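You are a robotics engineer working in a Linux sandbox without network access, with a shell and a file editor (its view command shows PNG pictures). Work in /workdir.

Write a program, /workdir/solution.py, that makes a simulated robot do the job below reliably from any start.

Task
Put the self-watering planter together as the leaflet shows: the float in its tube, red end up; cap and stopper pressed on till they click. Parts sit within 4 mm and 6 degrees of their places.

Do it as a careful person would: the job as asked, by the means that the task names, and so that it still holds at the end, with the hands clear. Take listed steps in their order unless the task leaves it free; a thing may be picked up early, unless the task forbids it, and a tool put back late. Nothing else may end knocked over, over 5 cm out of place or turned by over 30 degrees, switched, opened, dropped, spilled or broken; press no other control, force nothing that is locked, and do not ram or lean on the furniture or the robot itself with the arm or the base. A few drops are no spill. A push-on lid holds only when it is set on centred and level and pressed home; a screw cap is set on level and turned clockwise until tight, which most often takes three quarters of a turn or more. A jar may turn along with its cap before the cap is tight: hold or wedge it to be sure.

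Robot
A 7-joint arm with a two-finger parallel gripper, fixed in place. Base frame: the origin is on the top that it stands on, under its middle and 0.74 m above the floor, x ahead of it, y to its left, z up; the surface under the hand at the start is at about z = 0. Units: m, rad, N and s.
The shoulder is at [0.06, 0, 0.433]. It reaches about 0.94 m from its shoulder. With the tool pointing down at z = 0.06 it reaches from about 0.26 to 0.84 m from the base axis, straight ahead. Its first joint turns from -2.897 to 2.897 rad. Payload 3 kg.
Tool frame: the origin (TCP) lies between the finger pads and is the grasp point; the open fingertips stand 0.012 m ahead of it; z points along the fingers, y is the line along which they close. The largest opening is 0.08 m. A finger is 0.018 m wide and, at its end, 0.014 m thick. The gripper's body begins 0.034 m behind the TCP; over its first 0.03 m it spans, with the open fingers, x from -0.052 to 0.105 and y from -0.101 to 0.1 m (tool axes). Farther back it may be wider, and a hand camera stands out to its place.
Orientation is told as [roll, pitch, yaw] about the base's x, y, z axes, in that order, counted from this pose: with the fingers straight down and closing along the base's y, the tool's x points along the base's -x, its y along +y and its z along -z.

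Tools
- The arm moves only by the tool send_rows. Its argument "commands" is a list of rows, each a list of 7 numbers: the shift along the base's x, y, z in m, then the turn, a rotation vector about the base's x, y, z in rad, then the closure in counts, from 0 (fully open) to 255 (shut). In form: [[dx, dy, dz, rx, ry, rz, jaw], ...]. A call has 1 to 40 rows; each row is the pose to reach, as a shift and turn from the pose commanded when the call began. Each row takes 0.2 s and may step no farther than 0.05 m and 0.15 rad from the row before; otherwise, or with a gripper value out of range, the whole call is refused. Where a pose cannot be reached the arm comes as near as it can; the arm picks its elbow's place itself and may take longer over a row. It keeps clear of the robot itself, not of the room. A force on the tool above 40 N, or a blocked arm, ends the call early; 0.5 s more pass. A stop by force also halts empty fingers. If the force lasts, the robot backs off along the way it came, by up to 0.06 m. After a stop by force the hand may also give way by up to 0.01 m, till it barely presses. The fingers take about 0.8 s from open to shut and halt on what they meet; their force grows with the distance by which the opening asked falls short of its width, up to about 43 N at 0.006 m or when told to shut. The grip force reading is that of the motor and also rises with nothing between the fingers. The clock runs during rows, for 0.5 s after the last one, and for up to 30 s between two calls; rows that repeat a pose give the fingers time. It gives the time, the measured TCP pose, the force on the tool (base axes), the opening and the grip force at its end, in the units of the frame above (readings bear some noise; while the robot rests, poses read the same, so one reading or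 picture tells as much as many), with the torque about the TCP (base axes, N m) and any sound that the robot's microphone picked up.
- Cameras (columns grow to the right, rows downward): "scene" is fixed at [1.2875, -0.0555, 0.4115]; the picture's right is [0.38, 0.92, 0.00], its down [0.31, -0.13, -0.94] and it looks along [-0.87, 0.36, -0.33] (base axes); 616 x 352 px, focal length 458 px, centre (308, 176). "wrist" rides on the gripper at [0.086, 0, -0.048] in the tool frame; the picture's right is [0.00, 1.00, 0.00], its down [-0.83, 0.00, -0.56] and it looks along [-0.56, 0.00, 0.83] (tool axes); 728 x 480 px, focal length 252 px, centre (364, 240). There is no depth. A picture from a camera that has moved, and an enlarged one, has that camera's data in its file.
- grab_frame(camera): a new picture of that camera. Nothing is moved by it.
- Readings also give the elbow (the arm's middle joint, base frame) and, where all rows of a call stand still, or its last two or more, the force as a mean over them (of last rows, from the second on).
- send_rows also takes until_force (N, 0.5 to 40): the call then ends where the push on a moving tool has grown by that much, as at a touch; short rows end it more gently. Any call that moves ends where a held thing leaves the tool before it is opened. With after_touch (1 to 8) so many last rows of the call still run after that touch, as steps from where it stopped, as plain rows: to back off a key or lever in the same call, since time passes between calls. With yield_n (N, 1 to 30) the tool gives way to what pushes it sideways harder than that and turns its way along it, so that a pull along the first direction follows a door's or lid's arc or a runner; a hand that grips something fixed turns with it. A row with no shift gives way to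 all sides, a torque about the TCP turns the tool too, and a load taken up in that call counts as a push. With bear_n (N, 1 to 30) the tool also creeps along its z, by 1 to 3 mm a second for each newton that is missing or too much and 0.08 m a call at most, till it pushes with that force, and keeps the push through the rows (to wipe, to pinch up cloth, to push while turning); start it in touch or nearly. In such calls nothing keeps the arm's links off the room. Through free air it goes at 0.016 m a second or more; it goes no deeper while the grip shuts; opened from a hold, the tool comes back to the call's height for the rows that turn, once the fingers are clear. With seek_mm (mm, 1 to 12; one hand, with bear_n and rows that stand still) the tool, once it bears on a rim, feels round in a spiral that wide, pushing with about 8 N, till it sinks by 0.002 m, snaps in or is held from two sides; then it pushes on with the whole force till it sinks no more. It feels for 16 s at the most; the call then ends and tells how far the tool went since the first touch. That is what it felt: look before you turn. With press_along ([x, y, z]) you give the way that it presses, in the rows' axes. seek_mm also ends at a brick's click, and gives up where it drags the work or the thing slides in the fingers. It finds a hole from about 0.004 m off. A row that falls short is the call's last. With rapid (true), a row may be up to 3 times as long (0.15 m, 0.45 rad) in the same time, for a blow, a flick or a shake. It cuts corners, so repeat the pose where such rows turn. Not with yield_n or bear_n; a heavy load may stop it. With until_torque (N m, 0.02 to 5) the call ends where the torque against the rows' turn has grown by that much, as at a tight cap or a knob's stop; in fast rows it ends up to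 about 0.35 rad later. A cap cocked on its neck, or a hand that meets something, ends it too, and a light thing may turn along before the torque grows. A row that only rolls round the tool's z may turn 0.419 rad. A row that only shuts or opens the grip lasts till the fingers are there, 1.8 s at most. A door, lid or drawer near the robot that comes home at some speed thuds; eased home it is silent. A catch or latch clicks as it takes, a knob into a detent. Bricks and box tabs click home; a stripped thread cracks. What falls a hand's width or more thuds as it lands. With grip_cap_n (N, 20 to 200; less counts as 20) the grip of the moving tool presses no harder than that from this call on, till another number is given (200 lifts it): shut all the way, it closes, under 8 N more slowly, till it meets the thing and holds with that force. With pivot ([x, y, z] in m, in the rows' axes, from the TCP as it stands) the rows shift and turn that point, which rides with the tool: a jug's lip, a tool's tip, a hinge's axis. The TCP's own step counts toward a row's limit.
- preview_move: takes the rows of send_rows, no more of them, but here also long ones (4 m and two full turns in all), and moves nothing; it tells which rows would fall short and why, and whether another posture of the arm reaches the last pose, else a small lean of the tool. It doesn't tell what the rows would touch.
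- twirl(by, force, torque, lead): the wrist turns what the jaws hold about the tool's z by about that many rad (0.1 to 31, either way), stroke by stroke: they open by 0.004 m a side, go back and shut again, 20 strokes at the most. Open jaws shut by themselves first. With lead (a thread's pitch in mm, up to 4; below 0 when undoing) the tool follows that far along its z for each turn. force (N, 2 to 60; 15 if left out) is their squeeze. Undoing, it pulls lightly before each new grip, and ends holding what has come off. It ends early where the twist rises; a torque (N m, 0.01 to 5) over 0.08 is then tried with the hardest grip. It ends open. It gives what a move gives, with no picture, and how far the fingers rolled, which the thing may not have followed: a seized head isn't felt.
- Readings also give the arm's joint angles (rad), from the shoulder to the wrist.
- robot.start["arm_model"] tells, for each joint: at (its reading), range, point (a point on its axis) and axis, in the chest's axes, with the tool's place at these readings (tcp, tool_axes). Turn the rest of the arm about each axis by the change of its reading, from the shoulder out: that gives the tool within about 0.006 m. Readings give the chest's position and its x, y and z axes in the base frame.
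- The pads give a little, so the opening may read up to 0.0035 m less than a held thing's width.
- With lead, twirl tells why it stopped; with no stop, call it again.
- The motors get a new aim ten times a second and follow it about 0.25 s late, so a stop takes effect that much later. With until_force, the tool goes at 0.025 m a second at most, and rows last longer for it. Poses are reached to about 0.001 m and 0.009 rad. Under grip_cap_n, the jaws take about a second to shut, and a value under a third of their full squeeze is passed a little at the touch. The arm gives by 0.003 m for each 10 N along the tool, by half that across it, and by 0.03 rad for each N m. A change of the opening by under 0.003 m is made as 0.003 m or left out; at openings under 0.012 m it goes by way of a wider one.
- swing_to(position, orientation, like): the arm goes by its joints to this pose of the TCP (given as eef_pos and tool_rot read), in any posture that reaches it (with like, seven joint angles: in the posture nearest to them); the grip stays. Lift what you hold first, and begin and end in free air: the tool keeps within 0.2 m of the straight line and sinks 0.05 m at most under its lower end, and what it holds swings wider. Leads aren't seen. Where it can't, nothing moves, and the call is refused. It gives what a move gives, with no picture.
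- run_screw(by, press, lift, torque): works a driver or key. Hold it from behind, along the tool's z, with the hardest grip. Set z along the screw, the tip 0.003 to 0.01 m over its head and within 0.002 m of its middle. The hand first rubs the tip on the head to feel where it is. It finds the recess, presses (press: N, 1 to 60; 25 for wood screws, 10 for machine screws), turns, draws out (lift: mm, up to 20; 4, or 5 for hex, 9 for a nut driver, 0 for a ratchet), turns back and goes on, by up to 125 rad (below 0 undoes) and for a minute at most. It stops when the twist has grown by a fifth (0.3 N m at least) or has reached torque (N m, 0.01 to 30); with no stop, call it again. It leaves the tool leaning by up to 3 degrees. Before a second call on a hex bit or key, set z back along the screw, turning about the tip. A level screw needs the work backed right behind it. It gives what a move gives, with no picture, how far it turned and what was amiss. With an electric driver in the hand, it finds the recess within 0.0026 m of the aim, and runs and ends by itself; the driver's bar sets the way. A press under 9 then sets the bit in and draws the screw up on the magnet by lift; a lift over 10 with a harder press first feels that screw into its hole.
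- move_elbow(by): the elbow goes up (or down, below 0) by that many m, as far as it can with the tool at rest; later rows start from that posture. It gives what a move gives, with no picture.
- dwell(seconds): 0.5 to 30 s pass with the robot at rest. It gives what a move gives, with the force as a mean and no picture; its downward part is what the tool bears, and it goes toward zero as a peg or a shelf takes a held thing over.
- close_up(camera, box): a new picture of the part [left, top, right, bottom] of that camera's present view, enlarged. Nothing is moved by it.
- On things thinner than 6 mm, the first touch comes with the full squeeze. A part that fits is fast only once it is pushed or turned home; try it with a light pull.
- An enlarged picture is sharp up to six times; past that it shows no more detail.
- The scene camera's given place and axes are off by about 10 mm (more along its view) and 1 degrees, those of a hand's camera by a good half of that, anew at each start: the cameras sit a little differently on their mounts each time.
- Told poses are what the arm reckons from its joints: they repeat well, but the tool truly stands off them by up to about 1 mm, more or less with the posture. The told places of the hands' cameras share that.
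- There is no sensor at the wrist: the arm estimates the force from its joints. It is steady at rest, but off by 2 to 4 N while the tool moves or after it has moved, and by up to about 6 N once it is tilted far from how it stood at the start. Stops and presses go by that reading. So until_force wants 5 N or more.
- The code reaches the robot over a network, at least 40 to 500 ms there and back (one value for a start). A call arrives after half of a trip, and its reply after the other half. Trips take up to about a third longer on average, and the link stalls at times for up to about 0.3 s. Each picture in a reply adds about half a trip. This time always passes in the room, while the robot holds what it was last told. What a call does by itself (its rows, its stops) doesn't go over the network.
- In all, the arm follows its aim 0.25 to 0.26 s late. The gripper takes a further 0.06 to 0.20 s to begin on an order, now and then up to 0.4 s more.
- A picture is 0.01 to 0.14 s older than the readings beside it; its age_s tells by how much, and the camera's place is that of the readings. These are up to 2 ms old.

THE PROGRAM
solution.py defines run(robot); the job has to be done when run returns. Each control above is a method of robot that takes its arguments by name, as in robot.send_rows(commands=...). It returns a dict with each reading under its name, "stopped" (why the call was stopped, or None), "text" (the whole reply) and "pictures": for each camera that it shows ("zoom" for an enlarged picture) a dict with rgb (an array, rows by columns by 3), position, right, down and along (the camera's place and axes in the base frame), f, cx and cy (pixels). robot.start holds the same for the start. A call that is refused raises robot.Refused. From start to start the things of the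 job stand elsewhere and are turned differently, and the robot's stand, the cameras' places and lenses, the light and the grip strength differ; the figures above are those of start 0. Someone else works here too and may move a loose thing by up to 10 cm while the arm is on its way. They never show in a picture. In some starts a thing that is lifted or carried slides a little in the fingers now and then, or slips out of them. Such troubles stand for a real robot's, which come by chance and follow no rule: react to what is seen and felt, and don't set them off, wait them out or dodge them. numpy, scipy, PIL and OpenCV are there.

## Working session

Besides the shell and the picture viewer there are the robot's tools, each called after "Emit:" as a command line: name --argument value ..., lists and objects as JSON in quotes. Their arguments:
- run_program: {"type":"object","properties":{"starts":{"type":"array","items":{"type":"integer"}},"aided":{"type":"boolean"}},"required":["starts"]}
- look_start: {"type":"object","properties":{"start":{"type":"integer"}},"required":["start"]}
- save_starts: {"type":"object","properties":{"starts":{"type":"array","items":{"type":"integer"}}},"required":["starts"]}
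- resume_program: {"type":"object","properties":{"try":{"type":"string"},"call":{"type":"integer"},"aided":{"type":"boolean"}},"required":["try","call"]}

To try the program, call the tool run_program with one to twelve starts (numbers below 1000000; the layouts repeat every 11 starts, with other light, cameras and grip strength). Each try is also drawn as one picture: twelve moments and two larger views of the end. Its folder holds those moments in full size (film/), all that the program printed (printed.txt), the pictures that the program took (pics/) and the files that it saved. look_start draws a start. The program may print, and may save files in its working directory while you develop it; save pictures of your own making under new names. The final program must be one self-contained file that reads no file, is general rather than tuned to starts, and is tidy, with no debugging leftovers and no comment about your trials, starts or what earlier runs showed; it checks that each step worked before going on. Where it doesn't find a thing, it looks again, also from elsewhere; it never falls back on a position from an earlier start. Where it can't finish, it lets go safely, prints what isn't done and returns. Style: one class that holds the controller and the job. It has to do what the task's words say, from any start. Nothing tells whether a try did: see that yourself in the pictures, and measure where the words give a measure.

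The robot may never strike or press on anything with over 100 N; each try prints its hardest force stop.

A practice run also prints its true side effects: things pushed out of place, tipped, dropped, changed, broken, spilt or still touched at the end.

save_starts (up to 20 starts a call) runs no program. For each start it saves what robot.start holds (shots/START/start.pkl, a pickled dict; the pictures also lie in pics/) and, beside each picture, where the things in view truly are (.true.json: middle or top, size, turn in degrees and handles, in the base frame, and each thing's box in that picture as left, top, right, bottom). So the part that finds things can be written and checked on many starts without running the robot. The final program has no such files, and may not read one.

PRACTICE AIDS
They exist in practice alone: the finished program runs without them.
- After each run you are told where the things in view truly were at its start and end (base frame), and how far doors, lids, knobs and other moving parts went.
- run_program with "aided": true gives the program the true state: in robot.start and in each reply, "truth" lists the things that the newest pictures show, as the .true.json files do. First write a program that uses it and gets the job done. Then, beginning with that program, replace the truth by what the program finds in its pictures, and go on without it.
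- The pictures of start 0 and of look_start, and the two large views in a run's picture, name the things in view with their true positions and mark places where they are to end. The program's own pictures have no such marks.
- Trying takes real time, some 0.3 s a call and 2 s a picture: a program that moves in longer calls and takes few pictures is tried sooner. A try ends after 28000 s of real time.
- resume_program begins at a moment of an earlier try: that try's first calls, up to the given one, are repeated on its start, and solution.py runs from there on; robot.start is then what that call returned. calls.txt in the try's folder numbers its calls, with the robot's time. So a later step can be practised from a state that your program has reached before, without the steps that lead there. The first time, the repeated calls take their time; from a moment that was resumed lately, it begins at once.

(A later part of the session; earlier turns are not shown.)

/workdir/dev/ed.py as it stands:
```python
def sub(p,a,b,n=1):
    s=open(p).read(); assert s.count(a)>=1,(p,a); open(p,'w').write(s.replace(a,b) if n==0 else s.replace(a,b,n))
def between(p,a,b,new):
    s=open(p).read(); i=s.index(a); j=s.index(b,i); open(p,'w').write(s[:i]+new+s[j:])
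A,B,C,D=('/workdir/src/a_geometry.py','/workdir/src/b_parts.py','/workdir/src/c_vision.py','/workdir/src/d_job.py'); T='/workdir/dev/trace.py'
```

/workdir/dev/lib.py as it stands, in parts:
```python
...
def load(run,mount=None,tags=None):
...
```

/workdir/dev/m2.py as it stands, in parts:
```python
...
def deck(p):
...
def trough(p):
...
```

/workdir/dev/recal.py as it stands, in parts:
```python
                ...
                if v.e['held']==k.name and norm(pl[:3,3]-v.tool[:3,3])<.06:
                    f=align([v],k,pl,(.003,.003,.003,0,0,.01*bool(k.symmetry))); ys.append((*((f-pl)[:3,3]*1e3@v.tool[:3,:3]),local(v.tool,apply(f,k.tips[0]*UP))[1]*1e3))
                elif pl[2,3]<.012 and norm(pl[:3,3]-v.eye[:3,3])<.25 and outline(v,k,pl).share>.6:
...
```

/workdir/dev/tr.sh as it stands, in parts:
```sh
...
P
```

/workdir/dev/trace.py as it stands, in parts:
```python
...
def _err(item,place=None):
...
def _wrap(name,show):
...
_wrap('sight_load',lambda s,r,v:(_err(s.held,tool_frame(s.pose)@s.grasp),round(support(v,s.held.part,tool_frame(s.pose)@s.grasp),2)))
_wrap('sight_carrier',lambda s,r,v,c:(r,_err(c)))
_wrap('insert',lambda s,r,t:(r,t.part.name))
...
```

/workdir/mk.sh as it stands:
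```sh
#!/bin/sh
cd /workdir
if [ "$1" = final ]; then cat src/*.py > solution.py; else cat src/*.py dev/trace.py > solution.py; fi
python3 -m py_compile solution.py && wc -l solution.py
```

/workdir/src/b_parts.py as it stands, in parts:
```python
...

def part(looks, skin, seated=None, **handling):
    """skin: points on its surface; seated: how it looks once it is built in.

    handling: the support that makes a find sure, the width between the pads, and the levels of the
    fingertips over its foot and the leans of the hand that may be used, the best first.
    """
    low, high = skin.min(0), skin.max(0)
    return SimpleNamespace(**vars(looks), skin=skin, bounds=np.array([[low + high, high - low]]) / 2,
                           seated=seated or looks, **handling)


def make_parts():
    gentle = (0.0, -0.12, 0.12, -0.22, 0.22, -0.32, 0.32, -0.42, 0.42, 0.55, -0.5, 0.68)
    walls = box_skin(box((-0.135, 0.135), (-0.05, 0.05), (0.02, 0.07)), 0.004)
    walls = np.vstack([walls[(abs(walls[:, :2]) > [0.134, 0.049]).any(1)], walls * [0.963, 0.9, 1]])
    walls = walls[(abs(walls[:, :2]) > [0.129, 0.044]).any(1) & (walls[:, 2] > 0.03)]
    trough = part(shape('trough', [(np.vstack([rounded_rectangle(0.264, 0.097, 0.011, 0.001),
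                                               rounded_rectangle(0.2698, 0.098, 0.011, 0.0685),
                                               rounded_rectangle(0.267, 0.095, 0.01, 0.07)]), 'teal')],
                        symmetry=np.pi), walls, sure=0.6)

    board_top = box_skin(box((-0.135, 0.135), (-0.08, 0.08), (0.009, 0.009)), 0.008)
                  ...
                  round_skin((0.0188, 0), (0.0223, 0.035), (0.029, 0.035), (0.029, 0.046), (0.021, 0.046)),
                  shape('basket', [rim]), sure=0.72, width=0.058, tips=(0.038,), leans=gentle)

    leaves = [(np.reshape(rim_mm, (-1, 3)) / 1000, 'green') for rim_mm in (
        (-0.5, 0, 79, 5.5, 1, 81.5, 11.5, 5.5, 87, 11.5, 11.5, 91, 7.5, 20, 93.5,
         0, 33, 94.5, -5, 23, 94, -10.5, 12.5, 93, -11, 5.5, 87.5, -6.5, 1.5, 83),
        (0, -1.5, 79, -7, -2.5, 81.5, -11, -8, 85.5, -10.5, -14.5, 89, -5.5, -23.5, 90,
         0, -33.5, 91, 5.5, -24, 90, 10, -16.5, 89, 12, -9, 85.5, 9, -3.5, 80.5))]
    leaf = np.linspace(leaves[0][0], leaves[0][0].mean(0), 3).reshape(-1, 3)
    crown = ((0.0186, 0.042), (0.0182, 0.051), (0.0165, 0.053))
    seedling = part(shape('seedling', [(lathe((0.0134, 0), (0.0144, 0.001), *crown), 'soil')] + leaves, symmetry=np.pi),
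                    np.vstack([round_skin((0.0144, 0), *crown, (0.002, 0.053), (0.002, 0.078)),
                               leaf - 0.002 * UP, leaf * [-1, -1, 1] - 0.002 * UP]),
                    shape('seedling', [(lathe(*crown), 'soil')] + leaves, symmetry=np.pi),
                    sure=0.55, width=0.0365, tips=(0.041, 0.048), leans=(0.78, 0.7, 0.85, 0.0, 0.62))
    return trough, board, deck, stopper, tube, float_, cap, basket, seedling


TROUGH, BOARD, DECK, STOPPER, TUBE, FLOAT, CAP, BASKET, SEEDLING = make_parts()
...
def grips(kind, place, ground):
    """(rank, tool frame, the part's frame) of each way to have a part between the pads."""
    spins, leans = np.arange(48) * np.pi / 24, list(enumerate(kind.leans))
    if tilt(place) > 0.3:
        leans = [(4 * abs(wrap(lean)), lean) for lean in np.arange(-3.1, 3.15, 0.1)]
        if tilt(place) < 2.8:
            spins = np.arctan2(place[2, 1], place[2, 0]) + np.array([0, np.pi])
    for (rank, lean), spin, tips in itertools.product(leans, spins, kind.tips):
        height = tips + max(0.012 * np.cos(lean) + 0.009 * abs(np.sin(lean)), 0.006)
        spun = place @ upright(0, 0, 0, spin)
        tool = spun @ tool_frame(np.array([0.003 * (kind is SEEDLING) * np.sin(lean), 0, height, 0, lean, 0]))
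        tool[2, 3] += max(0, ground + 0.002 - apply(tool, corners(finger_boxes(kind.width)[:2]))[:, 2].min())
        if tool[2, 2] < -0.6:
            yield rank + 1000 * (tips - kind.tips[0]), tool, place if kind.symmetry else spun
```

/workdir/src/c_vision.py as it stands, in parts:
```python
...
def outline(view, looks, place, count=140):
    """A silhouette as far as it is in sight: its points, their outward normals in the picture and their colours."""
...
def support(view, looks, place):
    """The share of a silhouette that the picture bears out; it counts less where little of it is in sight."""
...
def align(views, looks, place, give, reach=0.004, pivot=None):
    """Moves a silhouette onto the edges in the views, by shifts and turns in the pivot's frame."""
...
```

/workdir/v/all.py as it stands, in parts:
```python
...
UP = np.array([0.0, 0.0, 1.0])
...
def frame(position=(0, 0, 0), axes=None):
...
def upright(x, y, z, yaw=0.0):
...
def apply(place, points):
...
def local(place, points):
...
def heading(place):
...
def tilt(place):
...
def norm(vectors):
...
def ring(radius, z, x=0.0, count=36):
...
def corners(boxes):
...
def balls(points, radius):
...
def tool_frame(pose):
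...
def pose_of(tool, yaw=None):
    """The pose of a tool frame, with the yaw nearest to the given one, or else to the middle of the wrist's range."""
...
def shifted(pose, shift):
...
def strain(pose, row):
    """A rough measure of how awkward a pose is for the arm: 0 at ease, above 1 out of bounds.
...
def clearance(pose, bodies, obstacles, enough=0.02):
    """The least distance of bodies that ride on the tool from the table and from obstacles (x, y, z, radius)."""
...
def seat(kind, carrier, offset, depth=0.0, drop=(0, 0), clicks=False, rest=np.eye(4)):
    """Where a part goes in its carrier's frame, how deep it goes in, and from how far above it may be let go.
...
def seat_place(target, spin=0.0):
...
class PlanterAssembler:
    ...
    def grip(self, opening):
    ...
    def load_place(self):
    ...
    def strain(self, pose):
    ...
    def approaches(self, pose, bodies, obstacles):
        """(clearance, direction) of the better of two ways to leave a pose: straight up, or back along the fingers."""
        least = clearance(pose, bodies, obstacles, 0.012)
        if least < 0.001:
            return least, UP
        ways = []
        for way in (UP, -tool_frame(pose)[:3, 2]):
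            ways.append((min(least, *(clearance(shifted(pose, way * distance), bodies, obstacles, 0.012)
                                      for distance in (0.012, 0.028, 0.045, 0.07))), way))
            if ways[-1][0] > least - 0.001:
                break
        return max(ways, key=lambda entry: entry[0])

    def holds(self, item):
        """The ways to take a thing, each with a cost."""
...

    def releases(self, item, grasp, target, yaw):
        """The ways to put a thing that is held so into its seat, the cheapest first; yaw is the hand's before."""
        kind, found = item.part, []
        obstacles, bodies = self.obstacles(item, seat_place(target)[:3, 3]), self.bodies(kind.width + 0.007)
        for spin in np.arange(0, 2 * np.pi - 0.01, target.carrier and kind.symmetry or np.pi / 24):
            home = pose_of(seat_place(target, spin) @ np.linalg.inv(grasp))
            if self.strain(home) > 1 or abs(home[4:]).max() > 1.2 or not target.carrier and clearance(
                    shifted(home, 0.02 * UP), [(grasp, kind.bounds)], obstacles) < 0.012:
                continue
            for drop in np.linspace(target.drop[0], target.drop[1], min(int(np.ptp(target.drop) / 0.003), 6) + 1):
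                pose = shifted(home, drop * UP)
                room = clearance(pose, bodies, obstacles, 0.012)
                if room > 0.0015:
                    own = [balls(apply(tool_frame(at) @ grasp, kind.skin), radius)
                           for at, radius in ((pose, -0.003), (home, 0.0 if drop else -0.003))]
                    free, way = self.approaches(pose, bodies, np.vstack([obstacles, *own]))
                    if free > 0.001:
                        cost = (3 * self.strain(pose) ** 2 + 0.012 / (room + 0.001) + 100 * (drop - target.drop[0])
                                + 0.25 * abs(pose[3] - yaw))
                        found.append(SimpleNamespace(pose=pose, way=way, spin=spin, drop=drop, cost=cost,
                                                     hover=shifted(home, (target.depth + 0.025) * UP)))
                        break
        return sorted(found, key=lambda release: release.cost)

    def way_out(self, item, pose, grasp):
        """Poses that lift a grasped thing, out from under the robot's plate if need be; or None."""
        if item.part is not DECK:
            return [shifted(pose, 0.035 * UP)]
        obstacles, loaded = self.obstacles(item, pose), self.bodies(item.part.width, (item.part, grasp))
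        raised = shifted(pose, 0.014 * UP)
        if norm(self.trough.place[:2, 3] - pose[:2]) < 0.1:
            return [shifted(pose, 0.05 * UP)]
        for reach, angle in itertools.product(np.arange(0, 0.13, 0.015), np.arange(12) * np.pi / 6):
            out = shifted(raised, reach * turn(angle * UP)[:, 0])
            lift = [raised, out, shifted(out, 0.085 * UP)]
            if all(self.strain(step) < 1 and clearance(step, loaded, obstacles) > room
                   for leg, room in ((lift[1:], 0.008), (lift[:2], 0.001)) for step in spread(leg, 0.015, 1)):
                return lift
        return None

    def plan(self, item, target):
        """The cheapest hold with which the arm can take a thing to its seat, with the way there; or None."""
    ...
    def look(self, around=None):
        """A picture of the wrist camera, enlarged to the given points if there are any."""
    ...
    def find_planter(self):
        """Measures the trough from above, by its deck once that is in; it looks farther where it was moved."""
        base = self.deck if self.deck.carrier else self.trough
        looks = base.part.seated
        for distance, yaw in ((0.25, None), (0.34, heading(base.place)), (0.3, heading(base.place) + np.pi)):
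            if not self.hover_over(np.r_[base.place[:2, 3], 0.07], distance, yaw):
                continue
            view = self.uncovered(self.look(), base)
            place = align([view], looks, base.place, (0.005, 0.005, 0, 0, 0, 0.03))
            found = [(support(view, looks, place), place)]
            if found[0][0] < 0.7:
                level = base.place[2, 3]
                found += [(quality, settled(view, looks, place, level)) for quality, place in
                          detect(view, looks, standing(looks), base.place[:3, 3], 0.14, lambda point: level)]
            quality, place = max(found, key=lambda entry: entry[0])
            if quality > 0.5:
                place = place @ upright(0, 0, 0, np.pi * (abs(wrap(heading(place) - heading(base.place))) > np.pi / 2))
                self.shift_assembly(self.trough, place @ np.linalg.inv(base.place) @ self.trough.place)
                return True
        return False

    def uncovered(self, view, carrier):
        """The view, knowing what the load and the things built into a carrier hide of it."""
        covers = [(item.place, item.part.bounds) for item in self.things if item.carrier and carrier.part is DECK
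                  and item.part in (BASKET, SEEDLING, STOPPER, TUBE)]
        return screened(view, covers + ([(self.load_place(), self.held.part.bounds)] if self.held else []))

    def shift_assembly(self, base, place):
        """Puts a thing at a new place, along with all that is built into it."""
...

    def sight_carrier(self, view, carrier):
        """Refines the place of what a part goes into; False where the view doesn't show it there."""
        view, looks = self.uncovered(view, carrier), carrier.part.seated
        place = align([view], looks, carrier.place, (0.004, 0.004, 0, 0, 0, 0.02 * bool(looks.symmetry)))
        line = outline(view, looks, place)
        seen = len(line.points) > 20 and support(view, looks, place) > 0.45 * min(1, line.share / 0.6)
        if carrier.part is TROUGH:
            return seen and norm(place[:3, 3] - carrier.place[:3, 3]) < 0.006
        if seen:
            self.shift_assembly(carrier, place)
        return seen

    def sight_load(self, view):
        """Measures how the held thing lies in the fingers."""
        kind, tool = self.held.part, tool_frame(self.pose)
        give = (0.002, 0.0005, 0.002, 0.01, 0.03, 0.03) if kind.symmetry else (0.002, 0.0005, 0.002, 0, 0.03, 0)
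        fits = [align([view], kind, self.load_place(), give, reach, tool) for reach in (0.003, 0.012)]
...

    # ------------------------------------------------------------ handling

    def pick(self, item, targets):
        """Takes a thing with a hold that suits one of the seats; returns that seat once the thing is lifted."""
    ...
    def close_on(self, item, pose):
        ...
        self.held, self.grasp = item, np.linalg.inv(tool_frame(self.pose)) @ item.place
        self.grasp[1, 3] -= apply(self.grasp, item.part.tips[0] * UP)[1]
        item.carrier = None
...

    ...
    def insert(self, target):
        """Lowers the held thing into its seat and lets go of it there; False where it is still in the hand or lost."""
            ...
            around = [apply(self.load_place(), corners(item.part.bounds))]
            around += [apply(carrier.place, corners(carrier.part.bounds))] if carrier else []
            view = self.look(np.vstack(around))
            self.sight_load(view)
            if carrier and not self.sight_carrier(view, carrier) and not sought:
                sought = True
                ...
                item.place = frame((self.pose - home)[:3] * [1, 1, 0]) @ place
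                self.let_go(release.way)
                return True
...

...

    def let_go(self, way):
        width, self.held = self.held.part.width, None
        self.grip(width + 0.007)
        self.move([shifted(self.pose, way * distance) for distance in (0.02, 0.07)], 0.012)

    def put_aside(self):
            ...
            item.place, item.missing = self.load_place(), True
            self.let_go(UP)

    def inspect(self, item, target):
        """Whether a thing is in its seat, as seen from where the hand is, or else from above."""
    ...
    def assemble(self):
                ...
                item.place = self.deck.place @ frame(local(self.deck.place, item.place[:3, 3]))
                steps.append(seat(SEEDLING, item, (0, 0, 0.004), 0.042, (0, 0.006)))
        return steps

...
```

```bash
cd /workdir; python3 - <<'P'
exec(open('dev/ed.py').read())
sub(B,"    leaf = np.linspace(leaves[0][0], leaves[0][0].mean(0), 3).reshape(-1, 3)\n",
"""    leaf = np.vstack([ring(share, 0, count=20) * [0.012, 0.0175, 0] + [0, 0.0175, 0] for share in (1, 0.5)])
    leaf[:, 2] = np.interp(leaf[:, 1], (0, 0.006, 0.0125, 0.035), (0.077, 0.0855, 0.09, 0.0925))
""")
sub(B,"leaf - 0.002 * UP, leaf * [-1, -1, 1] - 0.002 * UP]),","leaf, leaf * [1, -1, 1]]),")
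sub(B,"""(0.002, 0.053), (0.002, 0.078)),
                               leaf,""","""(0.002, 0.053), (0.002, 0.078)), leaf,""")
sub(D,"for distance in (0.012, 0.028, 0.045, 0.07))), way))","for distance in (0.012, 0.026, 0.04, 0.055, 0.07))), way))")
between(D,"    def releases(self","    def way_out",'''    def releases(self, item, grasp, target, yaw):
        """The ways to put a thing that is held so into its seat, the cheapest first; yaw is the hand's before."""
        kind, found = item.part, []
        obstacles = self.obstacles(item, seat_place(target)[:3, 3])
        drops = np.linspace(*target.drop, min(int(np.ptp(target.drop) / 0.003), 6) + 1)
        for spin in np.arange(0, 2 * np.pi - 0.01, target.carrier and kind.symmetry or np.pi / 24):
            home = pose_of(seat_place(target, spin) @ np.linalg.inv(grasp))
            if self.strain(home) > 1 or abs(home[4:]).max() > 1.2 or not target.carrier and clearance(
                    shifted(home, 0.02 * UP), [(grasp, kind.bounds)], obstacles) < 0.012:
                continue
            for drop, spare in itertools.product(drops, (0.018, 0.007) if kind is SEEDLING else (0.007,)):
                pose, bodies = shifted(home, drop * UP), self.bodies(kind.width + spare)
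                room = clearance(pose, bodies, obstacles, 0.012)
                if room > 0.0015:
                    own = [balls(apply(tool_frame(at) @ grasp, kind.skin), -0.001) for at in (pose, home)]
                    free, way = self.approaches(pose, bodies, np.vstack([obstacles, *own]))
                    if free > 0.001:
                        cost = (3 * self.strain(pose) ** 2 + 0.012 / (room + 0.001) + 100 * (drop - drops[0])
                                + 0.25 * abs(pose[3] - yaw))
                        found.append(SimpleNamespace(pose=pose, way=way, spin=spin, drop=drop, opening=kind.width + spare,
                                                     hover=shifted(home, (target.depth + 0.025) * UP), cost=cost))
                        break
        return sorted(found, key=lambda release: release.cost)

''')
sub(D,"self.let_go(release.way)","self.let_go(release.opening, release.way)")
sub(D,'''    def let_go(self, way):
        width, self.held = self.held.part.width, None
        self.grip(width + 0.007)
''','''    def let_go(self, opening, way):
        self.held = None
        self.grip(opening)
''')
sub(D,"self.let_go(UP)","self.let_go(item.part.width + 0.018, UP)")
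between(D,"    def sight_carrier(self","    # ------------------------------------------------------------ handling",'''    def sight_planter(self, view):
        """Refines the planter's place, by its deck once that is in; False where the view doesn't show it there."""
        base = self.deck if self.deck.carrier else self.trough
        view, looks = self.uncovered(view), base.part.seated
        place = align([view], looks, base.place, (0.004, 0.004, 0, 0, 0, 0.02))
        line = outline(view, looks, place)
        seen = len(line.points) > 20 and support(view, looks, place) > 0.45 * min(1, line.share / 0.6)
        if base is self.trough:
            return seen and norm(place[:3, 3] - base.place[:3, 3]) < 0.006
        if seen:
            self.shift_assembly(base, place)
        return seen

    def sight_load(self, view):
        """Measures how the held thing lies: it may slide and swing between the pads, and turn about its own axis."""
        kind, tool, place = self.held.part, tool_frame(self.pose), self.load_place()
        forward = np.cross(tool[:3, 1], place[:3, 2])
        pivot = frame(tool[:3, 3], np.stack([forward, np.cross(place[:3, 2], forward), place[:3, 2]], 1))
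        give = (0.002, 0.0005, 0.002, 0, 0.03, 0.03 * bool(kind.symmetry))
        fits = [align([view], kind, place, give, reach, pivot) for reach in (0.003, 0.012)]
        quality = [support(view, kind, fit) for fit in fits]
        self.grasp = np.linalg.inv(tool) @ fits[int(quality[1] > quality[0] + 0.05)]

''')
sub(D,'''    def uncovered(self, view, carrier):
        """The view, knowing what the load and the things built into a carrier hide of it."""
        covers = [(item.place, item.part.bounds) for item in self.things if item.carrier and carrier.part is DECK
                  and item.part in (BASKET, SEEDLING, STOPPER, TUBE)]''','''    def uncovered(self, view):
        """The view, knowing what the load and the things built into the deck hide of it."""
        covers = [(item.place, item.part.bounds) for item in self.things if item.carrier and item is not self.deck]''')
sub(D,"self.uncovered(self.look(), base)","self.uncovered(self.look())")
sub(D,"around += [apply(carrier.place, corners(carrier.part.bounds))] if carrier else []","around += [apply(self.trough.place, corners(TROUGH.bounds))] if carrier else []")
sub(D,"not self.sight_carrier(view, carrier)","not self.sight_planter(view)")
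sub(T,"_wrap('sight_carrier',lambda s,r,v,c:(r,_err(c)))","_wrap('sight_planter',lambda s,r,v:(r,_err(s.deck if s.deck.carrier else s.trough)))")
P
cat > dev/off.py <<'P'
import sys; sys.path.insert(0,'/workdir/dev')
from lib import *
class Fake:
    class Refused(Exception): pass
    def preview_move(s,**k): return {}
def state(run,n):
    S=pickle.load(open(glob.glob(f'/workdir/runs/{run}*/state_{n}.pkl')[0],'rb'))
    R=Fake(); R.start=dict(S['st']['reading'],pictures=S['pics']); A=PlanterAssembler(R); vars(A).update(S['st'])
    for t,(p,c,m) in zip(A.things,S['things']): t.place,t.carrier,t.missing=p,None if c is None else A.things[c],m
    return A
P
python3 - <<'P'
import sys; sys.path.insert(0,'/workdir/dev')
from off import *
for run,n in(('017_start4',169),('017_start1',201)):
  A=state(run,n)
  bs=sorted([t for t in A.things if t.part is BASKET],key=lambda t:-t.place[0,3])
  for b in bs: b.place=A.deck.place@frame(local(A.deck.place,b.place[:3,3]))
  for it in sorted([t for t in A.things if t.part is SEEDLING],key=lambda t:t.place[0,3]):
    t0=time.time(); H=A.holds(it); print(run,it.place[:2,3],len(H),sorted(set(round(h.pose[4],2) for h in H)),round(time.time()-t0,1))
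    for b in bs:
        t0=time.time(); h=A.plan(it,seat(SEEDLING,b,(0,0,.004),.042,(0,.006)))
        print('   ',h and (h.pose,round(h.cost,1),h.opening,h.release.pose,h.release.drop,h.release.opening),round(time.time()-t0,1))
    it.missing=True
P
```

```text
017_start4 [0.777 0.314] 55 [np.float64(0.0), np.float64(0.62), np.float64(0.7), np.float64(0.78), np.float64(0.85)] 1.9
    (array([0.775, 0.314, 0.072, 3.133, 0.62 , 0.   ]), np.float64(5.5), 0.05449999999999999, array([0.456, 0.269, 0.096, 3.326, 0.62 , 0.   ]), np.float64(0.0), 0.05449999999999999) 3.4
    (array([0.775, 0.314, 0.072, 2.871, 0.78 , 0.   ]), np.float64(2.9), 0.05449999999999999, array([0.346, 0.249, 0.096, 3.064, 0.78 , 0.   ]), np.float64(0.0), 0.05449999999999999) 3.6
017_start4 [0.841 0.313] 20 [np.float64(0.62), np.float64(0.7), np.float64(0.78), np.float64(0.85)] 0.6
    (array([0.839, 0.314, 0.072, 3.055, 0.62 , 0.   ]), np.float64(7.0), 0.05449999999999999, array([0.456, 0.269, 0.096, 3.326, 0.62 , 0.   ]), np.float64(0.0), 0.05449999999999999) 2.2
    (array([0.839, 0.313, 0.072, 3.317, 0.78 , 0.   ]), np.float64(3.8), 0.05449999999999999, array([0.347, 0.248, 0.096, 3.588, 0.78 , 0.   ]), np.float64(0.0), 0.05449999999999999) 2.0
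017_start1 [0.678 0.314] 49 [np.float64(0.0), np.float64(0.62), np.float64(0.7), np.float64(0.78), np.float64(0.85)] 2.3
    (array([0.676, 0.314, 0.072, 3.091, 0.62 , 0.   ]), np.float64(5.4), 0.05449999999999999, array([0.368, 0.266, 0.096, 3.158, 0.62 , 0.   ]), np.float64(0.0), 0.05449999999999999) 4.1
    (array([0.676, 0.314, 0.072, 2.829, 0.78 , 0.   ]), np.float64(2.9), 0.05449999999999999, array([0.256, 0.265, 0.096, 2.896, 0.78 , 0.   ]), np.float64(0.0), 0.05449999999999999) 4.2
017_start1 [0.742 0.313] 42 [np.float64(0.0), np.float64(0.62), np.float64(0.7), np.float64(0.78), np.float64(0.85)] 1.3
    (array([0.742, 0.313, 0.069, 0.775, 0.   , 0.   ]), np.float64(3.6), 0.05449999999999999, array([0.37 , 0.266, 0.093, 0.802, 0.   , 0.   ]), np.float64(0.0), 0.05449999999999999) 3.9
    (array([0.74 , 0.314, 0.072, 2.869, 0.78 , 0.   ]), np.float64(2.9), 0.05449999999999999, array([0.256, 0.265, 0.096, 2.896, 0.78 , 0.   ]), np.float64(0.0), 0.05449999999999999) 3.0
```

```bash
cd /workdir; python3 - <<'P'
import sys; sys.path.insert(0,'/workdir/dev')
from off import *
A=state('017_start4',169)
leaves=SEEDLING.skin[SEEDLING.skin[:,2]>.06]; st=apply(upright(.056,0,.073),STOPPER.skin)
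for lean in (.55,.62,.7,.78,.85):
    print(lean,[(z,round(1e3*clearance(np.array([.003*np.sin(lean),0,z,0,lean,0]),A.bodies(.037),balls(apply(upright(0,0,.032),leaves),0)),1),round(1e3*clearance(np.array([.003*np.sin(lean),0,z,0,lean,0]),A.bodies(.037),balls(st,0)),1)) for z in (.090,.093,.096,.099,.102,.105)])
P
```

```text
0.55 [(0.09, np.float64(0.2), np.float64(2.1)), (0.093, np.float64(-1.4), np.float64(5.0)), (0.096, np.float64(-3.0), np.float64(8.0)), (0.099, np.float64(-4.3), np.float64(11.0)), (0.102, np.float64(-1.8), np.float64(14.0)), (0.105, np.float64(-2.6), np.float64(17.0))]
0.62 [(0.09, np.float64(1.1), np.float64(-1.4)), (0.093, np.float64(0.6), np.float64(0.7)), (0.096, np.float64(-0.9), np.float64(3.3)), (0.099, np.float64(-2.6), np.float64(6.2)), (0.102, np.float64(-1.3), np.float64(9.2)), (0.105, np.float64(-2.3), np.float64(12.2))]
0.7 [(0.09, np.float64(2.5), np.float64(-5.2)), (0.093, np.float64(1.8), np.float64(-3.1)), (0.096, np.float64(0.6), np.float64(-1.2)), (0.099, np.float64(-0.5), np.float64(0.8)), (0.102, np.float64(-0.6), np.float64(3.8)), (0.105, np.float64(-2.1), np.float64(6.8))]
0.78 [(0.09, np.float64(3.9), np.float64(-9.3)), (0.093, np.float64(4.1), np.float64(-7.2)), (0.096, np.float64(2.1), np.float64(-5.0)), (0.099, np.float64(0.6), np.float64(-2.9)), (0.102, np.float64(-0.2), np.float64(-0.8)), (0.105, np.float64(-2.4), np.float64(1.4))]
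0.85 [(0.09, np.float64(5.2), np.float64(-12.7)), (0.093, np.float64(6.1), np.float64(-10.9)), (0.096, np.float64(3.9), np.float64(-8.7)), (0.099, np.float64(1.7), np.float64(-6.4)), (0.102, np.float64(-0.2), np.float64(-4.2)), (0.105, np.float64(-2.1), np.float64(-1.9))]
```

```bash
cd /workdir; python3 - <<'P'
exec(open('dev/ed.py').read())
for t in ('0.0075','0.0105','0.079','0.072','0.003','0.038'): sub(B,f'tips=({t},), leans=gentle',f'stances=gentle({t})')
sub(B,"tips=(0.041, 0.048), leans=(0.78, 0.7, 0.85, 0.0, 0.62))","stances=((0.8, 0.041), (0.87, 0.041), (0.73, 0.041), (0.0, 0.048)))")
sub(B,"    gentle = (0.0, -0.12, 0.12, -0.22, 0.22, -0.32, 0.32, -0.42, 0.42, 0.55, -0.5, 0.68)\n","")
between(B,"def part(looks","def make_parts",'''def part(looks, skin, seated=None, sure=0.7, width=None, stances=()):
    """A part: how it looks, loose and seated, points on its skin, and the support that makes a find of it sure.

    width is what the pads hold; stances are the hand's (lean, level of the fingertips over the foot), the best first.
    """
    low, high = skin.min(0), skin.max(0)
    return SimpleNamespace(**vars(looks), skin=skin, bounds=np.array([[low + high, high - low]]) / 2,
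                           seated=seated or looks, sure=sure, width=width, stances=stances)


def gentle(level):
    return [(lean, level) for lean in (0.0, -0.12, 0.12, -0.22, 0.22, -0.32, 0.32, -0.42, 0.42, 0.55, -0.5, 0.68)]


''')
between(B,"    spins, leans = np.arange(48)","        spun = place @",'''    spins, stances = np.arange(48) * np.pi / 24, list(enumerate(kind.stances))
    if tilt(place) > 0.3:
        stances = [(4 * abs(lean), (lean, kind.stances[0][1])) for lean in np.arange(-3.1, 3.15, 0.1)]
        if tilt(place) < 2.8:
            spins = np.arctan2(place[2, 1], place[2, 0]) + np.array([0, np.pi])
    for (rank, (lean, level)), spin in itertools.product(stances, spins):
        height = level + max(0.012 * np.cos(lean) + 0.009 * abs(np.sin(lean)), 0.006)
''')
sub(B,"yield rank + 1000 * (tips - kind.tips[0]), tool","yield rank, tool")
sub(D,"apply(self.grasp, item.part.tips[0] * UP)[1]","apply(self.grasp, item.part.stances[0][1] * UP)[1]")
sub(D,"0.042, (0, 0.006))","0.042, (0, 0.0045))")
P
sed -i 's/k.tips\[0\]/k.stances[0][1]/' dev/recal.py
python3 - <<'P'
import sys; sys.path.insert(0,'/workdir/dev')
from off import *
for run,n in(('017_start4',169),('017_start1',201)):
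  A=state(run,n)
  bs=sorted([t for t in A.things if t.part is BASKET],key=lambda t:-t.place[0,3])
  for b in bs: b.place=A.deck.place@frame(local(A.deck.place,b.place[:3,3]))
  for it in sorted([t for t in A.things if t.part is SEEDLING],key=lambda t:t.place[0,3]):
    t0=time.time(); H=A.holds(it); print(run,it.place[:2,3],np.degrees(heading(it.place)).round(),[(h.pose[3].round(2).item(),h.cost.round(1).item()) for h in H if abs(h.pose[4])<.1])
    for b in bs:
        t0=time.time(); h=A.plan(it,seat(SEEDLING,b,(0,0,.004),.042,(0,.0045)))
        print('   ',h and (h.pose,float(round(h.cost,1)),h.release.pose,float(h.release.drop),round(h.release.opening,3)),round(time.time()-t0,1))
    it.missing=True
P
```

```text
017_start4 [0.777 0.314] -0.0 [(0.78, 8.0), (0.91, 8.0), (0.91, 8.3), (1.04, 8.3), (1.17, 8.3), (1.3, 8.3), (1.43, 7.2), (1.56, 6.8), (1.69, 8.4), (1.69, 7.6), (1.82, 8.1), (1.82, 8.4), (1.96, 9.0), (1.96, 8.4), (2.09, 8.1), (2.09, 8.4), (2.22, 8.2), (2.22, 8.4), (2.35, 8.0), (3.92, 8.3), (4.05, 8.3), (4.05, 8.6), (-1.71, 7.6), (-1.58, 7.0), (-1.45, 8.5), (-1.45, 7.8), (-1.32, 8.3), (-1.32, 8.5), (-1.19, 9.1), (-1.19, 8.5), (-1.06, 8.2), (-1.06, 8.5), (-0.92, 8.2), (-0.92, 8.5), (-0.79, 8.0)]
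    (array([0.777, 0.314, 0.069, 2.348, 0.   , 0.   ]), 8.8, array([0.458, 0.27 , 0.093, 2.541, 0.   , 0.   ]), 0.0, 0.054) 2.6
    (array([0.775, 0.314, 0.065, 3.133, 0.8  , 0.   ]), 3.2, array([0.346, 0.249, 0.093, 3.326, 0.8  , 0.   ]), 0.0045, 0.054) 1.7
017_start4 [0.841 0.313] -5.0 []
    None 0.5
    (array([0.839, 0.314, 0.065, 3.055, 0.8  , 0.   ]), 4.5, array([0.346, 0.249, 0.093, 3.326, 0.8  , 0.   ]), 0.0045, 0.054) 1.0
017_start1 [0.678 0.314] -3.0 [(0.73, 5.1), (0.87, 5.3), (0.87, 5.5), (1.0, 5.3), (1.0, 5.5), (1.13, 5.6), (1.26, 5.6), (1.39, 5.2), (1.52, 4.1), (1.65, 4.4), (1.78, 5.6), (1.91, 5.6), (2.04, 5.6), (2.17, 5.4), (2.17, 5.7), (2.31, 5.4), (3.88, 6.0), (4.01, 7.1), (4.01, 7.3), (4.14, 8.3), (4.14, 8.5), (-1.62, 6.8), (-1.49, 6.0), (-1.36, 6.4), (-1.23, 5.9), (-1.1, 5.7), (-0.97, 5.4), (-0.97, 5.7), (-0.84, 5.4)]
    (array([0.678, 0.314, 0.069, 0.735, 0.   , 0.   ]), 5.8, array([0.37 , 0.266, 0.093, 0.802, 0.   , 0.   ]), 0.0, 0.054) 2.3
    (array([0.676, 0.314, 0.065, 3.091, 0.8  , 0.   ]), 3.2, array([0.256, 0.265, 0.093, 3.158, 0.8  , 0.   ]), 0.0045, 0.054) 3.7
017_start1 [0.742 0.313] -1.0 [(0.77, 1.8), (0.91, 1.8), (1.04, 1.8), (1.17, 1.8), (1.3, 1.9), (1.43, 1.9), (1.56, 1.9), (1.69, 1.9), (1.82, 1.9), (1.95, 1.9), (2.08, 1.9), (2.21, 2.0), (2.35, 2.0), (3.92, 2.8), (4.05, 3.9), (-1.58, 3.5), (-1.45, 2.5), (-1.32, 2.0), (-1.19, 2.0), (-1.06, 2.0), (-0.93, 2.0), (-0.8, 2.0)]
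    (array([0.742, 0.313, 0.069, 0.775, 0.   , 0.   ]), 2.5, array([0.37 , 0.266, 0.093, 0.802, 0.   , 0.   ]), 0.0, 0.054) 1.9
    (array([0.742, 0.313, 0.069, 0.775, 0.   , 0.   ]), 2.5, array([0.258, 0.265, 0.093, 0.802, 0.   , 0.   ]), 0.0, 0.054) 2.2
```

```bash
cd /workdir; sed -i 's/\[0.012, 0.0175, 0\] + \[0, 0.0175, 0\]/[0.013, 0.018, 0] + [0, 0.018, 0]/; s/(0.0, 0.048)))/(0.0, 0.0485)))/; s/(0, 0.006, 0.0125, 0.035), (0.077, 0.0855, 0.09, 0.0925)/(0, 0.006, 0.0125, 0.036), (0.077, 0.0855, 0.09, 0.093)/' src/b_parts.py; python3 - <<'P'
import sys; sys.path.insert(0,'/workdir/dev')
from off import *
for run,n in(('017_start4',169),('017_start1',201)):
  A=state(run,n)
  bs=sorted([t for t in A.things if t.part is BASKET],key=lambda t:-t.place[0,3])
  for b in bs: b.place=A.deck.place@frame(local(A.deck.place,b.place[:3,3]))
  for it,b in zip(sorted([t for t in A.things if t.part is SEEDLING],key=lambda t:t.place[0,3]),bs):
    h=A.plan(it,seat(SEEDLING,b,(0,0,.004),.042,(0,.0045)))
    print('   ',h and (h.pose,float(round(h.cost,1)),h.release.pose,float(h.release.drop),round(h.release.opening,3)))
    it.missing=True
P
cat > dev/s.sh <<'P'
#!/bin/sh
for r in "$@"; do for d in /workdir/runs/$r*; do n=$(basename $d); echo "== $n"; /workdir/dev/tr.sh $n 0 9999 "^(STEP|lower|find|put|pick.*(aside|False)|between.*False|sight_pl.*False|inspect.*(seedl|False)|plan.*None)|block|limit|left the|REFUS|thud" | sed -E "s/@\[[^]]*\]//; s/tilt0.0\/0//; s/^STEP (#[0-9]+) (.*)/\n\1\2:/; s/^lower #[0-9]+ \((True|False), '[a-z]+', \((\[[^]]*\])\).*/\1\2/; s/^find_planter.*err/planter/" | tr -d "'(),"| cut -c1-140 | tr '\n' ' ' | sed -E 's/ +/ /g; s/True//g'; echo; cat $d/printed.txt; done; done
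P
chmod +x dev/s.sh; ./mk.sh
```

```text
    (array([0.777, 0.314, 0.069, 0.908, 0.   , 0.   ]), 8.7, array([0.458, 0.27 , 0.093, 1.101, 0.   , 0.   ]), 0.0, 0.054)
    (array([0.839, 0.314, 0.065, 3.055, 0.8  , 0.   ]), 4.5, array([0.346, 0.249, 0.093, 3.326, 0.8  , 0.   ]), 0.0045, 0.054)
    (array([0.678, 0.314, 0.069, 0.735, 0.   , 0.   ]), 5.7, array([0.37 , 0.266, 0.093, 0.802, 0.   , 0.   ]), 0.0, 0.054)
    (array([0.742, 0.313, 0.069, 0.775, 0.   , 0.   ]), 2.4, array([0.258, 0.265, 0.093, 0.802, 0.   , 0.   ]), 0.0, 0.054)
1534 solution.py
```

Emit:
run_program --starts '[2,3,5,6,9,10]' --aided true

```text
start 2: the program ran to its end; ended at 772 s after 290 calls; force stops 0; side effects: none; picture: runs/018_start2/film.png
truly, at the start (base frame, m): planter trough middle [0.423, 0.297, 0.035], turned -3.0 degrees; planter deck middle [0.12, 0.291, 0.012], turned -18.0 degrees; gauge tube middle [0.645, 0.235, 0.061], turned 0.0 degrees; gauge float middle [0.705, 0.235, 0.053], turned 0.0 degrees; net basket middle [0.635, 0.315, 0.032], turned 0.0 degrees; seedling plug middle [0.775, 0.315, 0.056], turned 0.0 degrees; net basket middle [0.707, 0.315, 0.032], turned 0.0 degrees; seedling plug middle [0.838, 0.315, 0.056], turned 0.0 degrees; filler stopper middle [0.835, 0.235, 0.021], turned 0.0 degrees; gauge cap middle [0.77, 0.235, 0.016], turned 0.0 degrees
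truly, at the end (base frame, m): planter trough middle [0.423, 0.297, 0.035], turned -3.0 degrees; planter deck middle [0.424, 0.296, 0.07], turned -3.0 degrees; gauge tube middle [0.533, 0.291, 0.062], turned -2.0 degrees; gauge float middle [0.533, 0.289, 0.058], turned -5.0 degrees; net basket middle [0.497, 0.091, 0.023], turned 0.0 degrees; seedling plug middle [0.775, 0.315, 0.056], turned 0.0 degrees; net basket middle [0.707, 0.315, 0.032], turned 0.0 degrees; seedling plug middle [0.838, 0.315, 0.056], turned 0.0 degrees; filler stopper middle [0.424, 0.296, 0.084], turned 5.0 degrees; gauge cap middle [0.533, 0.291, 0.111], turned 5.0 degrees; yellow t-shirt middle [0.526, 0.508, 0.032], its own corners (two of the hem, then the upper outer ends) [[0.53, 0.429, 0.001], [0.522, 0.501, 0.001], [0.624, 0.557, 0.001], [0.449, 0.453, 0.001]], the middle of its top edge [0.548, 0.592, 0.005], 20% lying open; seedling board middle [0.735, 0.28, 0.018], turned 0.0 degrees; planter leaflet middle [0.165, 0.531, 0.133], turned 6.0 degrees
Not done: the basket is not in its place, nor is what follows it in the leaflet.

start 3: the program ran to its end; ended at 395 s after 186 calls; force stops 0; side effects: none; picture: runs/018_start3/film.png
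truly, at the start (base frame, m): planter trough middle [0.427, 0.294, 0.035], turned 4.0 degrees; planter deck middle [0.112, 0.265, 0.012], turned -18.0 degrees; gauge tube middle [0.645, 0.235, 0.061], turned 0.0 degrees; gauge float middle [0.705, 0.235, 0.053], turned 0.0 degrees; net basket middle [0.635, 0.315, 0.032], turned 0.0 degrees; seedling plug middle [0.775, 0.315, 0.056], turned 0.0 degrees; net basket middle [0.707, 0.315, 0.032], turned 0.0 degrees; seedling plug middle [0.838, 0.315, 0.056], turned 0.0 degrees; filler stopper middle [0.835, 0.235, 0.021], turned 0.0 degrees; gauge cap middle [0.77, 0.235, 0.016], turned 0.0 degrees
truly, at the end (base frame, m): planter trough middle [0.427, 0.294, 0.035], turned 4.0 degrees; planter deck middle [0.428, 0.294, 0.07], turned 4.0 degrees; gauge tube middle [0.537, 0.301, 0.062], turned -6.0 degrees; gauge float middle [0.538, 0.3, 0.058], turned -5.0 degrees; net basket middle [0.485, 0.297, 0.051], turned 11.0 degrees; seedling plug middle [0.485, 0.296, 0.079], turned 5.0 degrees; net basket middle [0.372, 0.29, 0.051], turned 11.0 degrees; seedling plug middle [0.373, 0.291, 0.079], turned 3.0 degrees; filler stopper middle [0.428, 0.294, 0.084], turned 12.0 degrees; gauge cap middle [0.537, 0.301, 0.111], turned 4.0 degrees; planter leaflet middle [0.195, 0.527, 0.133], turned -2.0 degrees; yellow t-shirt middle [0.526, 0.508, 0.032], its own corners (two of the hem, then the upper outer ends) [[0.531, 0.429, 0.001], [0.522, 0.501, 0.001], [0.624, 0.557, 0.001], [0.449, 0.453, 0.001]], the middle of its top edge [0.548, 0.592, 0.005], 20% lying open

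start 5: the program ran to its end; ended at 460 s after 207 calls; force stops 0; side effects: none; picture: runs/018_start5/film.png
truly, at the start (base frame, m): planter trough middle [0.408, 0.297, 0.035], turned 3.0 degrees; planter deck middle [0.098, 0.261, 0.012], turned 16.0 degrees; gauge tube middle [0.645, 0.235, 0.061], turned 0.0 degrees; gauge float middle [0.705, 0.235, 0.053], turned 0.0 degrees; net basket middle [0.635, 0.315, 0.032], turned 0.0 degrees; seedling plug middle [0.775, 0.315, 0.056], turned 0.0 degrees; net basket middle [0.707, 0.315, 0.032], turned 0.0 degrees; seedling plug middle [0.838, 0.315, 0.056], turned 0.0 degrees; filler stopper middle [0.835, 0.235, 0.021], turned 0.0 degrees; gauge cap middle [0.77, 0.235, 0.016], turned 0.0 degrees; seedling board middle [0.735, 0.28, 0.018], turned 0.0 degrees
truly, at the end (base frame, m): planter trough middle [0.408, 0.297, 0.035], turned 3.0 degrees; planter deck middle [0.407, 0.296, 0.07], turned 3.0 degrees; gauge tube middle [0.516, 0.302, 0.062], turned 3.0 degrees; gauge float middle [0.516, 0.301, 0.058], turned 4.0 degrees; net basket middle [0.463, 0.297, 0.051], turned 10.0 degrees; seedling plug middle [0.464, 0.296, 0.079], turned 4.0 degrees; net basket middle [0.351, 0.292, 0.051], turned 11.0 degrees; seedling plug middle [0.353, 0.292, 0.079], turned 4.0 degrees; filler stopper middle [0.407, 0.296, 0.084], turned -12.0 degrees; gauge cap middle [0.516, 0.302, 0.111], turned 3.0 degrees; planter leaflet middle [0.139, 0.53, 0.133], turned 9.0 degrees; yellow t-shirt middle [0.526, 0.508, 0.032], its own corners (two of the hem, then the upper outer ends) [[0.531, 0.429, 0.001], [0.522, 0.501, 0.001], [0.624, 0.557, 0.001], [0.449, 0.453, 0.001]], the middle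 of its top edge [0.548, 0.592, 0.005], 20% lying open

start 6: the program ran to its end; ended at 679 s after 340 calls; force stops 0; side effects: none; picture: runs/018_start6/film.png
truly, at the start (base frame, m): planter trough middle [0.305, 0.3, 0.035], turned -11.0 degrees; planter deck middle [0.012, 0.276, 0.012], turned 16.0 degrees; gauge tube middle [0.544, 0.229, 0.061], turned 0.0 degrees; gauge float middle [0.604, 0.229, 0.053], turned 0.0 degrees; net basket middle [0.534, 0.309, 0.032], turned 0.0 degrees; seedling plug middle [0.674, 0.31, 0.056], turned 0.0 degrees; net basket middle [0.606, 0.309, 0.032], turned 0.0 degrees; seedling plug middle [0.737, 0.31, 0.056], turned 0.0 degrees; filler stopper middle [0.734, 0.23, 0.021], turned 0.0 degrees; gauge cap middle [0.669, 0.23, 0.016], turned 0.0 degrees; seedling board middle [0.634, 0.274, 0.018], turned 0.0 degrees
truly, at the end (base frame, m): planter trough middle [0.305, 0.3, 0.035], turned -11.0 degrees; planter deck middle [0.306, 0.3, 0.07], turned -11.0 degrees; gauge tube middle [0.413, 0.279, 0.062], turned 4.0 degrees; gauge float middle [0.414, 0.28, 0.058], turned -5.0 degrees; net basket middle [0.36, 0.288, 0.051], turned -19.0 degrees; seedling plug middle [0.36, 0.289, 0.079], turned -16.0 degrees; net basket middle [0.251, 0.311, 0.051], turned -23.0 degrees; seedling plug middle [0.382, 0.278, 0.137], turned 69.0 degrees; filler stopper middle [0.306, 0.3, 0.084], turned 3.0 degrees; gauge cap middle [0.413, 0.279, 0.111], turned 5.0 degrees; yellow t-shirt middle [0.426, 0.508, 0.032], its own corners (two of the hem, then the upper outer ends) [[0.431, 0.429, 0.001], [0.422, 0.501, 0.001], [0.524, 0.557, 0.001], [0.349, 0.453, 0.001]], the middle of its top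 edge [0.448, 0.592, 0.005], 20% lying open; planter leaflet middle [0.041, 0.533, 0.133], turned 3.0 degrees
Not done: the seedling is not in its place, nor is what follows it in the leaflet.

start 9: the program ran to its end; ended at 492 s after 217 calls; force stops 0; side effects: none; picture: runs/018_start9/film.png
truly, at the start (base frame, m): planter trough middle [0.408, 0.262, 0.035], turned 8.0 degrees; planter deck middle [0.068, 0.274, 0.012], turned -8.0 degrees; gauge tube middle [0.645, 0.235, 0.061], turned 0.0 degrees; gauge float middle [0.705, 0.235, 0.053], turned 0.0 degrees; net basket middle [0.635, 0.315, 0.032], turned 0.0 degrees; seedling plug middle [0.775, 0.315, 0.056], turned 0.0 degrees; net basket middle [0.707, 0.315, 0.032], turned 0.0 degrees; seedling plug middle [0.838, 0.315, 0.056], turned 0.0 degrees; filler stopper middle [0.835, 0.235, 0.021], turned 0.0 degrees; gauge cap middle [0.77, 0.235, 0.016], turned 0.0 degrees
truly, at the end (base frame, m): planter trough middle [0.408, 0.262, 0.035], turned 8.0 degrees; planter deck middle [0.409, 0.263, 0.07], turned 8.0 degrees; gauge tube middle [0.517, 0.278, 0.062], turned 1.0 degrees; gauge float middle [0.517, 0.28, 0.058], turned 0.0 degrees; net basket middle [0.465, 0.272, 0.051], turned -44.0 degrees; seedling plug middle [0.465, 0.271, 0.079], turned 7.0 degrees; net basket middle [0.353, 0.256, 0.051], turned 5.0 degrees; seedling plug middle [0.353, 0.255, 0.079], turned 8.0 degrees; filler stopper middle [0.409, 0.263, 0.084], turned -7.0 degrees; gauge cap middle [0.517, 0.278, 0.111], turned 9.0 degrees; planter leaflet middle [0.141, 0.538, 0.133], turned -2.0 degrees; yellow t-shirt middle [0.526, 0.508, 0.032], its own corners (two of the hem,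 then the upper outer ends) [[0.531, 0.429, 0.001], [0.522, 0.501, 0.001], [0.624, 0.557, 0.001], [0.449, 0.453, 0.001]], the middle of its top edge [0.548, 0.592, 0.005], 20% lying open; seedling board middle [0.735, 0.28, 0.018], turned 0.0 degrees

start 10: the program ran to its end; ended at 773 s after 289 calls; force stops 0; side effects: none; picture: runs/018_start10/film.png
truly, at the start (base frame, m): planter trough middle [0.427, 0.263, 0.035], turned -5.0 degrees; planter deck middle [0.08, 0.261, 0.012], turned 7.0 degrees; gauge tube middle [0.645, 0.235, 0.061], turned 0.0 degrees; gauge float middle [0.705, 0.235, 0.053], turned 0.0 degrees; net basket middle [0.635, 0.315, 0.032], turned 0.0 degrees; seedling plug middle [0.775, 0.315, 0.056], turned 0.0 degrees; net basket middle [0.707, 0.315, 0.032], turned 0.0 degrees; seedling plug middle [0.838, 0.315, 0.056], turned 0.0 degrees; filler stopper middle [0.835, 0.235, 0.021], turned 0.0 degrees; gauge cap middle [0.77, 0.235, 0.016], turned 0.0 degrees
truly, at the end (base frame, m): planter trough middle [0.427, 0.263, 0.035], turned -5.0 degrees; planter deck middle [0.428, 0.262, 0.07], turned -5.0 degrees; gauge tube middle [0.535, 0.255, 0.062], turned 2.0 degrees; gauge float middle [0.535, 0.255, 0.058], turned 2.0 degrees; net basket middle [0.503, 0.091, 0.023], turned -1.0 degrees; seedling plug middle [0.775, 0.315, 0.056], turned 0.0 degrees; net basket middle [0.707, 0.315, 0.032], turned 0.0 degrees; seedling plug middle [0.838, 0.315, 0.056], turned 0.0 degrees; filler stopper middle [0.428, 0.262, 0.084], turned 19.0 degrees; gauge cap middle [0.535, 0.255, 0.111], turned 4.0 degrees; yellow t-shirt middle [0.526, 0.508, 0.032], its own corners (two of the hem, then the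 upper outer ends) [[0.53, 0.429, 0.001], [0.522, 0.501, 0.001], [0.624, 0.557, 0.001], [0.449, 0.453, 0.001]], the middle of its top edge [0.548, 0.592, 0.005], 20% lying open; seedling board middle [0.735, 0.28, 0.018], turned 0.0 degrees; planter leaflet middle [0.171, 0.529, 0.133], turned -2.0 degrees
Not done: the basket is not in its place, nor is what follows it in the leaflet.
```

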